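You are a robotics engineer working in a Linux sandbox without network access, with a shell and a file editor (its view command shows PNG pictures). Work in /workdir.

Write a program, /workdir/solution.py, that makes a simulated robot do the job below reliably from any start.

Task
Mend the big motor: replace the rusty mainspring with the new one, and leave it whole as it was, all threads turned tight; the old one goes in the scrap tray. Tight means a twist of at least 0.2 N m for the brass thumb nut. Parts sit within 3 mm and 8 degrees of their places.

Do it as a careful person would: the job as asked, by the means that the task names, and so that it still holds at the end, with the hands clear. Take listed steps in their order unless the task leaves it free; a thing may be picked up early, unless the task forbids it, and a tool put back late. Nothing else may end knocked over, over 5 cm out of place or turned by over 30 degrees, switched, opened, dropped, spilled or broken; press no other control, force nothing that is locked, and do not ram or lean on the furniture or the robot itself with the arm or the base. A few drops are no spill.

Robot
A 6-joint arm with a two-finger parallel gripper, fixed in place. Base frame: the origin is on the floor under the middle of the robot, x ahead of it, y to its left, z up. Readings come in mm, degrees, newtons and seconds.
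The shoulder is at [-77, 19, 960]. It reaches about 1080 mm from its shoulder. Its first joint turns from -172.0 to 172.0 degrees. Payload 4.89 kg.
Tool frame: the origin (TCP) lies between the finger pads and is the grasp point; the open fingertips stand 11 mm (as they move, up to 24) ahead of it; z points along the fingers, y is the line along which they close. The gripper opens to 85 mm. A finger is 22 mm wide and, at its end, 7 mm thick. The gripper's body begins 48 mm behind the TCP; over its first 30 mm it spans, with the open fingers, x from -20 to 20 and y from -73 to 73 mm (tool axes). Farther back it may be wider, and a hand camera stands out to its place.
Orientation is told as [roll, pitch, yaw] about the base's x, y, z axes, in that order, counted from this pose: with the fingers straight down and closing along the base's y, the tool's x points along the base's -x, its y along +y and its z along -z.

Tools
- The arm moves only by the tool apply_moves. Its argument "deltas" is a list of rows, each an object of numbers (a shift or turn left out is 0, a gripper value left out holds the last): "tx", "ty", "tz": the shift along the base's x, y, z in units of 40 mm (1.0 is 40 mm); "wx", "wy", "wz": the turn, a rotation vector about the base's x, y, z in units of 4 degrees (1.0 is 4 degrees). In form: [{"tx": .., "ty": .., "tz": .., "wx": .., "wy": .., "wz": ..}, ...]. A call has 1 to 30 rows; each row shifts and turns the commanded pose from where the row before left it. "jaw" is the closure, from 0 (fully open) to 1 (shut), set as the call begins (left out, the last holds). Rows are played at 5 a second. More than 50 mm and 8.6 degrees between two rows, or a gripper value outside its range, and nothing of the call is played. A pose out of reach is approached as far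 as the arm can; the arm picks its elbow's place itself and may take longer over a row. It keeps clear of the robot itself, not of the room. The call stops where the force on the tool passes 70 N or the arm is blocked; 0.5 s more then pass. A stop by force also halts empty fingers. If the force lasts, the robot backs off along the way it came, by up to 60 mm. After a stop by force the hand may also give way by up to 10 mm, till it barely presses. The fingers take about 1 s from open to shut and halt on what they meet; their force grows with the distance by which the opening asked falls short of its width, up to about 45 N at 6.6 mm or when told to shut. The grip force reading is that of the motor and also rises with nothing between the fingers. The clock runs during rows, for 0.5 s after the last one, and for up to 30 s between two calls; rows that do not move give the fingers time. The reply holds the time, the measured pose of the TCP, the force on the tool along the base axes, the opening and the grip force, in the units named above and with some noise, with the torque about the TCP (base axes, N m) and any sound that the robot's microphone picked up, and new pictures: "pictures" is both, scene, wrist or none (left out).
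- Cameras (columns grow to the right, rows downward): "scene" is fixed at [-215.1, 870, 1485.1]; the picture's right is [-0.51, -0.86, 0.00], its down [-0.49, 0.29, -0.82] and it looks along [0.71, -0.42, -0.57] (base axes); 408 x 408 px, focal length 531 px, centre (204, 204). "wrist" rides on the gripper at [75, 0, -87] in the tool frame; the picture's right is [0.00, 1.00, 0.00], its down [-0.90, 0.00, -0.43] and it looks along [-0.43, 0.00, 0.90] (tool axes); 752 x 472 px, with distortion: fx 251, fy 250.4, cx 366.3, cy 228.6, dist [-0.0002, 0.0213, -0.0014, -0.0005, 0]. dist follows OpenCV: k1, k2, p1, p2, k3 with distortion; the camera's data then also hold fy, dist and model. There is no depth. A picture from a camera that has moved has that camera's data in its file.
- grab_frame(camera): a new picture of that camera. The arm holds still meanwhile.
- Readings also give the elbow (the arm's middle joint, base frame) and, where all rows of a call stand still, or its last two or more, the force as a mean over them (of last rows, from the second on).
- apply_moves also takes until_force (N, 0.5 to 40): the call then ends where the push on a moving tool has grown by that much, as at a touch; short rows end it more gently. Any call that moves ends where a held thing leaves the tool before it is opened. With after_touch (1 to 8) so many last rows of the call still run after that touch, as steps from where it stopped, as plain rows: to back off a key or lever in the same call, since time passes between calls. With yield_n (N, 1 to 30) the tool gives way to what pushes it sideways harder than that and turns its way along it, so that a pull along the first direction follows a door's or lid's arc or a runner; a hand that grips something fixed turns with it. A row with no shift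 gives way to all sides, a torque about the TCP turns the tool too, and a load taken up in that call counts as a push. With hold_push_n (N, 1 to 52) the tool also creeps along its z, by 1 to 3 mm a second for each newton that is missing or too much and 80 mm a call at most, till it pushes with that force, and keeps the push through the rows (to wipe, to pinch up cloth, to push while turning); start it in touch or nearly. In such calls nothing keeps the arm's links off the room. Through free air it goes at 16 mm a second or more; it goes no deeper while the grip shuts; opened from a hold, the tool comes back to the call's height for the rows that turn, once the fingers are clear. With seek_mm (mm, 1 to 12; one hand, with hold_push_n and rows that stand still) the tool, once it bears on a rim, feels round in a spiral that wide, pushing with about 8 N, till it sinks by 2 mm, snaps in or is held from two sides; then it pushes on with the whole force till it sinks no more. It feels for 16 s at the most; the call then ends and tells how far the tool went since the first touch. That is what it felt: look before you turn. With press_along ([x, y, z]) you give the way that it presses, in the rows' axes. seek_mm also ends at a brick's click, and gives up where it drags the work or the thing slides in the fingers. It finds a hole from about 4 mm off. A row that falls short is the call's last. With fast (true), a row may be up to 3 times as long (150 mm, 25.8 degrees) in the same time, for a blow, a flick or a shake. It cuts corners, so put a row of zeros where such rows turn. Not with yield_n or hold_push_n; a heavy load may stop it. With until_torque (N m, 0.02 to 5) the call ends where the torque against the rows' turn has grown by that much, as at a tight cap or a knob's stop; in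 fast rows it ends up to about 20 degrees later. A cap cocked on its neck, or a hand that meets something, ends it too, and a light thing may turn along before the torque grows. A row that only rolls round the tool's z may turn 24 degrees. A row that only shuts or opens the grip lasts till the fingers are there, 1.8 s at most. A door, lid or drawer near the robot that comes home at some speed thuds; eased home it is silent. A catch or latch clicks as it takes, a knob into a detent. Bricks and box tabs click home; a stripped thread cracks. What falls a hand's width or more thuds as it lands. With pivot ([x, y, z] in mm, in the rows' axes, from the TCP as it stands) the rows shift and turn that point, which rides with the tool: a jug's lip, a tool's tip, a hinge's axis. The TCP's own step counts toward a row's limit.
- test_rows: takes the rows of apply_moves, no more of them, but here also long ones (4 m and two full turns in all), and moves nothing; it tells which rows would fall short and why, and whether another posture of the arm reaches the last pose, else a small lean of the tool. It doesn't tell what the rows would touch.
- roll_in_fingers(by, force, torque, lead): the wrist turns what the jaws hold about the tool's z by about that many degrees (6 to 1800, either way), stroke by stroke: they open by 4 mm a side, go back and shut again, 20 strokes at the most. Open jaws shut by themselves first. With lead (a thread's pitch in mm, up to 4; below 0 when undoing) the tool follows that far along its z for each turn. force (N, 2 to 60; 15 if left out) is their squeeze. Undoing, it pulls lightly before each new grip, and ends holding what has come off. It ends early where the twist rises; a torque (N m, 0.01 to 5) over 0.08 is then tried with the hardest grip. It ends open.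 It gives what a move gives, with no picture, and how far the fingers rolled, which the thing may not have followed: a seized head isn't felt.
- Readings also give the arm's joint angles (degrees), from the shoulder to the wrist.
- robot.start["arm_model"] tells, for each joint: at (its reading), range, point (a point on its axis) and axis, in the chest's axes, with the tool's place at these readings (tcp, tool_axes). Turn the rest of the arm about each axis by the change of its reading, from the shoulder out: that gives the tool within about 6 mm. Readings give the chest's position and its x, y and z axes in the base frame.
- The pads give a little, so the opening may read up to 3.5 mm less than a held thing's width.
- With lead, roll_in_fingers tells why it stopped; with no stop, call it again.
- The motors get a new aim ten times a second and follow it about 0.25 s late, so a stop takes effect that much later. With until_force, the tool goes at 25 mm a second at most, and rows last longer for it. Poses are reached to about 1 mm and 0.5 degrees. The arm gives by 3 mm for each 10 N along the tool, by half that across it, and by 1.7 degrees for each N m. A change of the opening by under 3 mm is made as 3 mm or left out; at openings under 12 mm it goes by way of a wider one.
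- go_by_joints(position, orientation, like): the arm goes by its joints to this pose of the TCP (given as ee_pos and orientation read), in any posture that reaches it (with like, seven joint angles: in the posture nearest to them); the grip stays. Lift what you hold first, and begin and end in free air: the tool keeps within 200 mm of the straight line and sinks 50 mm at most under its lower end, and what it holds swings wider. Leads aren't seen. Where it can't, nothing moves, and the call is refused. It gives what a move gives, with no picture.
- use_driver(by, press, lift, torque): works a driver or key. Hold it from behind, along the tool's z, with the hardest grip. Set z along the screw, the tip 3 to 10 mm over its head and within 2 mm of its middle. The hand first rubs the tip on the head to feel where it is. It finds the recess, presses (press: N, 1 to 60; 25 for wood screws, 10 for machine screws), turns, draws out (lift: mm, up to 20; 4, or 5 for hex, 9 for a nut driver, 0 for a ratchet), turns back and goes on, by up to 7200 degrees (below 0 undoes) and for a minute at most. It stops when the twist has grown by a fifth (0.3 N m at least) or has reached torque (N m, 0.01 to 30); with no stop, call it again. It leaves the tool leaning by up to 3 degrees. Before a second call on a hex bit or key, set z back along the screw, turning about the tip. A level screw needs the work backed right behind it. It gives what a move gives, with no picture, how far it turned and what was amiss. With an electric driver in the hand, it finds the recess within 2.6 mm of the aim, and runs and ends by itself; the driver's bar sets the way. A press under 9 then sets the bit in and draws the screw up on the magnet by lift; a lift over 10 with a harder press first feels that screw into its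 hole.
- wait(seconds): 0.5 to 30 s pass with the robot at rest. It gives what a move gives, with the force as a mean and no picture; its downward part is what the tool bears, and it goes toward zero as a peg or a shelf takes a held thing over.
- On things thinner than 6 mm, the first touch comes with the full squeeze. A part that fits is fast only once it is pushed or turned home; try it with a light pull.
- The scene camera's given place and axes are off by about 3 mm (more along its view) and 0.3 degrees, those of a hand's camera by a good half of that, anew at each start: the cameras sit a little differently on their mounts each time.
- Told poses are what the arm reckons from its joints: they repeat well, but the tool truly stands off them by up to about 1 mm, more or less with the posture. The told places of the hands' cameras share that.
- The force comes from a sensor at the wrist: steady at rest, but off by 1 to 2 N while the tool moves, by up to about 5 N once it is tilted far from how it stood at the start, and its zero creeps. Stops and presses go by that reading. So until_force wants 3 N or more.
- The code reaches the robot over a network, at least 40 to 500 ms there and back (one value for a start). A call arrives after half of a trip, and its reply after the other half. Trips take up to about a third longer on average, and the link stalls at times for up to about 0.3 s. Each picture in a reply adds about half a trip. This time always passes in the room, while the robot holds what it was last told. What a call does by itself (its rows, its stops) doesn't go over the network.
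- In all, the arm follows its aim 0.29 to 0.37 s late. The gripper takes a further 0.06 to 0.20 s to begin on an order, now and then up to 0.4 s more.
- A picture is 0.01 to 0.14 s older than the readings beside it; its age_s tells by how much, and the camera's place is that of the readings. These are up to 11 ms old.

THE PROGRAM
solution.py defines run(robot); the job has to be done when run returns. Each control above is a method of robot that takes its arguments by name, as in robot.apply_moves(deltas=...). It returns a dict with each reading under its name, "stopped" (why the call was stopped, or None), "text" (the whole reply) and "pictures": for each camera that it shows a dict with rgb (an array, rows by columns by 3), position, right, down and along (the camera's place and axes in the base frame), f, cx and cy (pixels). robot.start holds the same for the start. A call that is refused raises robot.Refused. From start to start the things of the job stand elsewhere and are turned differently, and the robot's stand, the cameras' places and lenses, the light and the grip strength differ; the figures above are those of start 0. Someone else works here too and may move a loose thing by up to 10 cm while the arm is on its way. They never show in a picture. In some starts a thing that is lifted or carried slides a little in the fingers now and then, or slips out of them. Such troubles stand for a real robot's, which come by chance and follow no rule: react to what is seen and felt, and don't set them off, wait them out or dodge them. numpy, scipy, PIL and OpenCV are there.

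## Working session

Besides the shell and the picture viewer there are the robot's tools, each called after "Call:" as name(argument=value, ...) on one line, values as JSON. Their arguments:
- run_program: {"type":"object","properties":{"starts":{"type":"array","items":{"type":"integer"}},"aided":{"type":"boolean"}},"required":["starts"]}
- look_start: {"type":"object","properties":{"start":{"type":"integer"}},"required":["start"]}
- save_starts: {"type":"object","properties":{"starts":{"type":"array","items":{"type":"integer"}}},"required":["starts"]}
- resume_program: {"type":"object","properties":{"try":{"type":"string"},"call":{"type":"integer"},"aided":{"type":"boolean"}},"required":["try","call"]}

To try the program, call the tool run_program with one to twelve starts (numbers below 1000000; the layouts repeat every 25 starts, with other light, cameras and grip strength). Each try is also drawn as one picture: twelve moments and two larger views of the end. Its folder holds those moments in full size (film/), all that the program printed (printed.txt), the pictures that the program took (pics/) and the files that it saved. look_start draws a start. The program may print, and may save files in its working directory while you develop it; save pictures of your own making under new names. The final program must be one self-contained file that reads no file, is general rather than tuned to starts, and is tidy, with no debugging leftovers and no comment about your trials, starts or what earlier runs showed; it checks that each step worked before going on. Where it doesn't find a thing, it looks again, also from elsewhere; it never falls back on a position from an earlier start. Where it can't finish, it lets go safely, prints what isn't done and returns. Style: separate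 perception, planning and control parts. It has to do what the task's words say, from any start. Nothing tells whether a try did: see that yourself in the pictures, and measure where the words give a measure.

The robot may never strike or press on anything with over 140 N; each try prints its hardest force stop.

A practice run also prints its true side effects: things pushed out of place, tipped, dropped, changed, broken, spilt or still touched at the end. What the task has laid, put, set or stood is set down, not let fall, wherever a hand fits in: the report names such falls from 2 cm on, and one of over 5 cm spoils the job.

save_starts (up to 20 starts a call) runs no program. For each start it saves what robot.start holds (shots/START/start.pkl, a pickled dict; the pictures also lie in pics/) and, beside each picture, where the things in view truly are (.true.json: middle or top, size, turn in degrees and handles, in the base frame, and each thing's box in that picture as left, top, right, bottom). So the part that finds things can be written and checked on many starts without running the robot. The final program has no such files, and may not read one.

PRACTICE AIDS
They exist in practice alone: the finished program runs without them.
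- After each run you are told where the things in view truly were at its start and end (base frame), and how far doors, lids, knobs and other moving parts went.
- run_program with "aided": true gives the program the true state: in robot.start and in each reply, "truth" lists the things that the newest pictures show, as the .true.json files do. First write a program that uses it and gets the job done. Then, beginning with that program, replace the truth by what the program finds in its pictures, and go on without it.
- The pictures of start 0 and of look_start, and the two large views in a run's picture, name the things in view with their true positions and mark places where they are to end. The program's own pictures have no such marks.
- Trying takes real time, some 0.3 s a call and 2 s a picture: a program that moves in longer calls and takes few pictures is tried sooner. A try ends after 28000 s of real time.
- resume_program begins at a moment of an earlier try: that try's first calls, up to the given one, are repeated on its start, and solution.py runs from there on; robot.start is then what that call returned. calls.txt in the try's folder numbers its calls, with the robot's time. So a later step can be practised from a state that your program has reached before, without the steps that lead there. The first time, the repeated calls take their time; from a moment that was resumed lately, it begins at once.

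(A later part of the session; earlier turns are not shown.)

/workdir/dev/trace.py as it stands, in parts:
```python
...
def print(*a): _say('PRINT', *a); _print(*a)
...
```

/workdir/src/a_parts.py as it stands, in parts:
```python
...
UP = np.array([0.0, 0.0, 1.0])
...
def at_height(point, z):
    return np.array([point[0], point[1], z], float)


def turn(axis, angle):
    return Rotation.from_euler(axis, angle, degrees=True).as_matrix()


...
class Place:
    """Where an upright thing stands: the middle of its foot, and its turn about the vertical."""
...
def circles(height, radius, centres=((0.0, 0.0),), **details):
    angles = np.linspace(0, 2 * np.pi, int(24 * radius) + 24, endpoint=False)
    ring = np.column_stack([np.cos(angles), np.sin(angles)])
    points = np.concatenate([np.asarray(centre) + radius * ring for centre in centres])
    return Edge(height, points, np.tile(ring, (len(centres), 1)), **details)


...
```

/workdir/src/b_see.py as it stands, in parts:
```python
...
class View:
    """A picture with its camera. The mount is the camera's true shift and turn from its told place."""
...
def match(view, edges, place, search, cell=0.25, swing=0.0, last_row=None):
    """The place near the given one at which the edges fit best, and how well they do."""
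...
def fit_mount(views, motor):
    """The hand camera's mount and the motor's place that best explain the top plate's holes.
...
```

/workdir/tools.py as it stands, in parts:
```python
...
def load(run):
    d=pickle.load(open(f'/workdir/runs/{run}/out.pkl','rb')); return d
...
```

```bash
cd /workdir && cat > t4.py <<'EOF'
from tools import *
S=pickle.load(open('set.pkl','rb'))
def build(P): return tuple(circles(h,r,weight=w,blur=b,near_side=n) for h,r,w,b,n in P)
NEW={'winding knob':[[17.7,14.0,1,0,0],[0.4,14.4,.5,.5,1]],
'thumb nut':[[12.9,11.9,1,.5,0],[12.9,3.2,1,0,0]],
'ratchet wheel':[[18.9,8.0,1,0,0],[19.7,3.5,1,0,0]],
'train wheel':[[36.9,7.0,.5,0,0],[37.7,2.95,1,0,0],[23.5,20.4,1,.7,0]],
'new mainspring':[[18.1,24.4,1,0,0],[17.5,6.1,1,0,0],[18.1,3.5,1,0,0]]}
for name,P in NEW.items():
    E=build(P); rows=[]; O=[o for o in S if o['name']==name and not o['kind'].startswith('post')]
    for o in O:
        o['fit'],o['s']=match(View(o['pic'],o['mount']),E,Place(o['foot']),3)
        o['ax']=turn('xyz',o['ori'])@np.diag([-1.,1,-1]); o['loc']=(o['fit'].foot-o['pos'])@o['ax']
    print(name,{k:(round(min(o['s'] for o in O if o['kind']==k),2),round(np.mean([o['s'] for o in O if o['kind']==k]),2)) for k in ('far','open','held')})
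    for a,b,c,e in zip(O,O[1:],O[2:],O[3:]):
        if [x['kind'] for x in (a,b,c,e)]==['far','open','held','held'] and a['run']==e['run']:
            f=((a['fit'].foot-b['fit'].foot)@b['ax'])[:2]
            print('  ',a['run'][4:].ljust(8),'far-open %5.2f %5.2f | held-open x %5.2f | held2-held %5.2f %5.2f | held y %5.2f'%(*f,((c['fit'].foot-b['fit'].foot)@b['ax'])[0],*(e['loc']-c['loc'])[:2],c['loc'][1]))
EOF
python3 t4.py
```

```text
winding knob {'far': (0.74, np.float64(0.78)), 'open': (0.73, np.float64(0.75)), 'held': (0.61, np.float64(0.67))}
   start0   far-open  0.36  0.23 | held-open x  0.06 | held2-held  0.46  0.23 | held y -1.02
   start3   far-open -0.71 -0.29 | held-open x  0.11 | held2-held -0.07  0.16 | held y -0.71
   start4   far-open -0.81  0.12 | held-open x -0.01 | held2-held -0.16  0.21 | held y  0.68
   start16  far-open -0.53 -0.06 | held-open x  0.03 | held2-held -0.12  0.36 | held y  0.58
thumb nut {'far': (0.61, np.float64(0.72)), 'open': (0.56, np.float64(0.68)), 'held': (0.51, np.float64(0.59))}
   start0   far-open  0.77 -0.07 | held-open x -0.13 | held2-held -0.18 -0.32 | held y -0.98
   start0   far-open  0.63  0.44 | held-open x -0.19 | held2-held  0.00  0.10 | held y -0.80
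   start2   far-open  0.11 -0.13 | held-open x  0.07 | held2-held -0.31 -0.08 | held y  0.50
   start2   far-open  0.18 -0.19 | held-open x -0.11 | held2-held  0.04 -0.13 | held y  0.77
   start3   far-open  0.27 -0.53 | held-open x  1.02 | held2-held -0.14 -0.36 | held y -0.66
   start3   far-open  0.51 -0.29 | held-open x -0.25 | held2-held  0.18  0.15 | held y -0.88
   start4   far-open  0.19 -0.51 | held-open x -0.06 | held2-held -0.25  0.08 | held y  0.51
   start4   far-open  0.32 -0.19 | held-open x  0.01 | held2-held  0.49  0.00 | held y  0.65
   start11  far-open  0.32 -0.44 | held-open x -0.08 | held2-held  0.04 -0.08 | held y  0.14
   start11  far-open  0.55 -0.29 | held-open x -0.03 | held2-held  0.31  0.11 | held y  0.22
   start16  far-open  0.27 -0.25 | held-open x -0.04 | held2-held -0.25  0.06 | held y -0.57
   start16  far-open -0.20  0.02 | held-open x -0.04 | held2-held -0.07  0.38 | held y -0.98
ratchet wheel {'far': (0.65, np.float64(0.7)), 'open': (0.52, np.float64(0.69)), 'held': (0.48, np.float64(0.55))}
   start0   far-open  0.35 -0.20 | held-open x  0.13 | held2-held  0.09  0.33 | held y -0.99
   start2   far-open -0.32 -0.12 | held-open x  0.08 | held2-held -0.55  0.27 | held y  0.41
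   start3   far-open  0.25 -0.42 | held-open x  0.21 | held2-held -0.20  0.08 | held y -0.77
   start4   far-open -0.55  0.28 | held-open x  0.07 | held2-held -0.10  0.02 | held y  0.67
   start11  far-open  0.09 -0.41 | held-open x  0.03 | held2-held -0.73 -0.21 | held y  0.44
   start11  far-open -0.40 -0.22 | held-open x -0.06 | held2-held -0.44 -0.22 | held y  0.24
   start11  far-open -0.05 -0.34 | held-open x -0.01 | held2-held -0.16 -0.36 | held y  0.43
   start16  far-open  0.23  0.28 | held-open x  0.07 | held2-held  0.51  0.20 | held y -0.62
   start16  far-open  0.38 -0.16 | held-open x -0.02 | held2-held -0.04 -0.00 | held y -0.48
train wheel {'far': (0.6, np.float64(0.66)), 'open': (0.55, np.float64(0.59)), 'held': (0.36, np.float64(0.4))}
   start0   far-open  0.13  0.43 | held-open x  0.03 | held2-held -0.09  0.01 | held y -0.93
   start2   far-open -0.21 -0.05 | held-open x -0.13 | held2-held -0.19  0.15 | held y  0.58
   start3   far-open  0.34 -0.71 | held-open x  0.03 | held2-held  0.34 -0.43 | held y -0.45
   start4   far-open  0.17 -0.27 | held-open x  0.09 | held2-held  0.83  0.46 | held y  0.60
   start11  far-open  0.04 -0.43 | held-open x -0.38 | held2-held  0.23 -0.32 | held y  0.54
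   start16  far-open  0.20  0.23 | held-open x  0.10 | held2-held -0.18  0.14 | held y -0.17
new mainspring {'far': (0.92, np.float64(0.94)), 'open': (0.85, np.float64(0.88)), 'held': (0.79, np.float64(0.83))}
   start0   far-open  0.44 -0.15 | held-open x  0.38 | held2-held -0.50 -0.20 | held y -0.84
   start2   far-open -0.15 -0.07 | held-open x -0.01 | held2-held -0.15 -0.20 | held y  0.78
   start3   far-open  0.23 -0.38 | held-open x  0.01 | held2-held  0.24  0.00 | held y -0.68
   start4   far-open -0.33 -0.62 | held-open x -0.62 | held2-held -0.08 -0.05 | held y  1.15
   start9   far-open -0.26  0.17 | held-open x  0.05 | held2-held  0.80 -0.33 | held y -0.73
   start11  far-open -0.02 -0.23 | held-open x -0.03 | held2-held -0.16 -0.33 | held y  0.69
   start16  far-open  0.09 -0.35 | held-open x  0.08 | held2-held -0.16 -0.41 | held y -0.05
   start16  far-open  0.06 -0.17 | held-open x -0.04 | held2-held  0.08 -0.06 | held y -0.21
```

```bash
cd /workdir && cat > t2.py <<'EOF'
from tools import *
for run in ('016_start9','016_start11'):
    d=load(run); A=[];B=[]
    for n,kw,r in d['log']:
        if 'wrist' in r.get('pictures',{}):
            v=View(r['pictures']['wrist']); ax=turn('xyz',r['orientation'])@np.diag([-1.,1,-1])
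            A.append((v.told_origin-r['ee_pos'])@ax); B.append(Rotation.from_matrix(ax.T@v.told_axes))
    A=np.array(A); B=Rotation.concatenate(B); print(A.mean(0).round(2),A.std(0).round(2),(B.mean().inv()*B).as_rotvec(degrees=True).std(0).round(3))
d=load('016_start11')
for i in (257,261): 
    r=d['log'][i][2]; print({k:v for k,v in r['pictures']['wrist'].items() if k not in('rgb','dist')}, r['ee_pos'], r['orientation'])
EOF
python3 t2.py
```

```text
[ 74.83  -0.63 -86.47] [0.45 0.49 0.14] [0.027 0.031 0.029]
[ 75.77   0.15 -86.52] [0.28 0.36 0.16] [0.058 0.036 0.03 ]
{'position': array([588.7, 506.6, 877.3]), 'right': array([-0.7038, -0.7104, -0.0079]), 'down': array([-0.642 ,  0.6312,  0.4352]), 'along': array([-0.3042,  0.3114, -0.9003]), 'f': 251.0, 'cx': 366.3, 'cy': 228.6, 'fy': 250.4, 'model': 'radial', 'age_s': 0.047} [534.8, 561.1, 791.3] [-0.4, -0.4, 135.3]
{'position': array([648.4, 617.4, 965.6]), 'right': array([-0.7035, -0.7106, -0.0021]), 'down': array([-0.6433,  0.6357,  0.4266]), 'along': array([-0.3019,  0.3015, -0.9045]), 'f': 251.0, 'cx': 366.3, 'cy': 228.6, 'fy': 250.4, 'model': 'radial', 'age_s': 0.044} [594.9, 670.8, 878.5] [0.0, 0.2, 135.3]
```

```bash
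cd /workdir && cat > t2.py <<'EOF'
from tools import *
np.set_printoptions(suppress=True,linewidth=200)
d=load('016_start11')
k=0
for i,(n,kw,r) in enumerate(d['log']):
    if 'wrist' in r.get('pictures',{}):
        v=View(r['pictures']['wrist']); ax=turn('xyz',r['orientation'])@np.diag([-1.,1,-1])
        k+=1
        if k<9 or 230<i<330: print(i,r['ee_pos'],r['orientation'][2],r['gripper_width'],((v.told_origin-r['ee_pos'])@ax-[75,0,-87]).round(2),r['chest position'])
EOF
python3 t2.py
```

```text
0 [206.2, 521.6, 1116.4] 0.0 85.1 [-0.4 -0.8  0.6] [-0.0, 0.1, 960.0]
4 [615.8, 650.1, 930.2] 49.8 85.1 [ 0.37 -0.47  0.44] [-0.0, 0.1, 960.0]
6 [618.6, 644.0, 874.5] -49.2 85.1 [-0.54 -0.23  0.33] [-0.0, 0.1, 960.0]
8 [585.5, 696.5, 874.7] 40.6 85.1 [ 0.15 -1.03  0.57] [-0.0, 0.1, 960.0]
10 [655.3, 625.6, 874.8] 41.1 85.1 [ 0.42 -0.53  0.57] [-0.0, 0.1, 960.0]
12 [603.4, 662.2, 875.0] 130.7 85.1 [0.83 0.17 0.5 ] [-0.0, 0.1, 960.0]
14 [599.5, 651.1, 875.1] -169.3 85.1 [0.29 0.9  0.8 ] [-0.0, 0.1, 960.0]
22 [583.1, 681.4, 900.2] 134.9 85.1 [0.82 0.17 0.46] [-0.0, 0.1, 960.0]
233 [620.8, 644.4, 895.9] 134.6 13.9 [0.75 0.08 0.33] [-0.0, 0.1, 960.0]
245 [583.5, 681.1, 899.7] 134.8 85.1 [0.89 0.48 0.23] [-0.0, 0.1, 960.0]
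247 [534.9, 562.2, 881.7] 134.7 85.1 [1.08 0.18 0.87] [-0.0, 0.1, 960.0]
255 [534.8, 561.1, 791.3] 135.3 34.0 [1.04 0.22 0.46] [-0.0, 0.1, 960.0]
257 [534.8, 561.1, 791.3] 135.3 15.8 [1.04 0.22 0.46] [-0.0, 0.1, 960.0]
261 [594.9, 670.8, 878.5] 135.3 15.8 [0.89 0.33 0.16] [-0.0, 0.1, 960.0]
270 [582.8, 681.5, 899.8] 135.3 85.1 [0.72 0.2  0.67] [-0.0, 0.1, 960.0]
272 [534.1, 562.4, 881.7] 134.8 85.1 [0.67 0.43 0.73] [-0.0, 0.1, 960.0]
275 [534.6, 561.2, 792.4] 134.8 33.7 [1.22 0.32 0.37] [-0.0, 0.1, 960.0]
277 [534.6, 561.2, 792.5] 134.8 15.8 [1.15 0.25 0.37] [-0.0, 0.1, 960.0]
281 [594.3, 670.7, 880.4] 134.8 15.8 [ 0.6  -0.07  0.53] [-0.0, 0.1, 960.0]
297 [583.1, 681.3, 900.5] 134.8 85.1 [ 0.73 -0.07  0.4 ] [-0.0, 0.1, 960.0]
299 [534.5, 562.8, 881.3] 134.8 85.1 [0.87 0.07 0.2 ] [-0.0, 0.1, 960.0]
302 [533.9, 562.7, 793.1] 135.2 33.7 [0.93 0.28 0.77] [-0.0, 0.1, 960.0]
304 [534.0, 562.7, 793.2] 135.2 15.8 [0.86 0.35 0.77] [-0.0, 0.1, 960.0]
308 [594.3, 670.9, 880.9] 134.7 15.8 [0.86 0.12 0.57] [-0.0, 0.1, 960.0]
324 [583.3, 681.8, 900.1] 134.9 85.1 [0.81 0.13 0.63] [-0.0, 0.1, 960.0]
326 [634.0, 477.6, 881.7] 134.9 85.1 [0.65 0.17 0.57] [-0.0, 0.1, 960.0]
```

```bash
cd /workdir && cat > t5.py <<'EOF'
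from tools import *
import tools
np.set_printoptions(suppress=True,linewidth=200)
def cam(p): return np.column_stack([p['right'],p['down'],p['along']])
E=(circles(18.9,8.0),circles(19.7,3.5)); EN=(circles(12.9,11.9,blur=.5),circles(12.9,3.2))
S=pickle.load(open('set.pkl','rb'))
_ls=least_squares
def least_squares(*a,**k):
    r=_ls(*a,**k); tools.last=r; return r
tools.least_squares=least_squares
for run in sys.argv[1:]:
    d=load(run); log=d['log']; r0=log[0][2]; p0=r0['pictures']['wrist']; off=(p0['position']-np.array(r0['ee_pos']))@cam(p0)
    I=[i for i,l in enumerate(log) if 'wrist' in l[2].get('pictures',{})][1:7]
    for mode in (0,1):
        def V(i,m=np.zeros(6)):
            r=log[i][2]; p=dict(r['pictures']['wrist'])
            if mode: p['position']=np.array(r['ee_pos'])+cam(p)@off
            return View(p,m)
        m0=Place(d['foot'],d['yaw']); vs=[V(i) for i in I]; z=m0.foot[2]
        mount,m=fit_mount(vs,Place(at_height(m0.foot,760),m0.yaw)); rms=np.sqrt(np.mean(tools.last.fun[:-7]**2))
        mount[:3]+=(z-m.foot[2])*UP@vs[0].told_axes
        ys=[]
        for o in S:
            if o['run']==run and o['kind']=='held' and o['name'] in('thumb nut','ratchet wheel'):
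                f,_=match(V(o['call'],mount),E if o['name'][0]=='r' else EN,Place(o['foot']),3)
                ys.append(((f.foot-o['pos'])@(turn('xyz',o['ori'])@np.diag([-1.,1,-1])))[1])
        print(run,mode,mount.round(2),m.foot.round(2),'rms %.3f'%rms,'held y',np.round(np.mean(ys),2),np.round(np.std(ys),2))
EOF
export OMP_NUM_THREADS=1; python3 t5.py 015_start0 016_start2 016_start3 > o1 & python3 t5.py 016_start4 016_start11 016_start16 > o2; wait; cat o1 o2
```

```text
015_start0 0 [ 0.97  1.74 -2.69 -0.05  0.12  0.07] [576.05 690.14 756.89] rms 0.228 held y -0.91 0.22
015_start0 1 [ 0.59  1.02 -2.97 -0.09 -0.    0.2 ] [575.58 689.4  756.94] rms 0.212 held y -0.09 0.13
016_start2 0 [ 1.    1.05 -3.33 -0.07  0.05  0.05] [646.13 619.18 757.9 ] rms 0.222 held y 0.57 0.13
016_start2 1 [ 0.95  2.16 -2.72 -0.03  0.02 -0.03] [647.17 618.93 757.98] rms 0.228 held y 0.19 0.05
016_start3 0 [ 0.78  2.33 -1.67  0.05  0.02  0.02] [612.09 654.56 757.55] rms 0.227 held y -0.79 0.12
016_start3 1 [-0.32  1.8  -1.6   0.01  0.04  0.13] [611.65 653.8  757.83] rms 0.218 held y -0.02 0.08
016_start4 0 [ 1.7   2.32  0.35  0.03 -0.03  0.14] [575.57 547.55 759.88] rms 0.228 held y 0.63 0.06
016_start4 1 [1.69 3.26 0.26 0.03 0.05 0.05] [576.27 547.87 759.4 ] rms 0.225 held y 0.02 0.04
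016_start11 0 [-0.4   1.53  1.13  0.15 -0.    0.12] [611.76 653.81 760.11] rms 0.231 held y 0.22 0.14
016_start11 1 [0.2  0.75 0.55 0.06 0.09 0.08] [611.27 654.52 759.93] rms 0.227 held y 0.1 0.08
016_start16 0 [-1.72  1.28  0.93 -0.08 -0.07  0.08] [646.32 620.42 760.55] rms 0.229 held y -0.58 0.16
016_start16 1 [-3.03  1.72  0.91 -0.07 -0.01  0.14] [646.6  619.49 760.35] rms 0.241 held y -0.21 0.11
```

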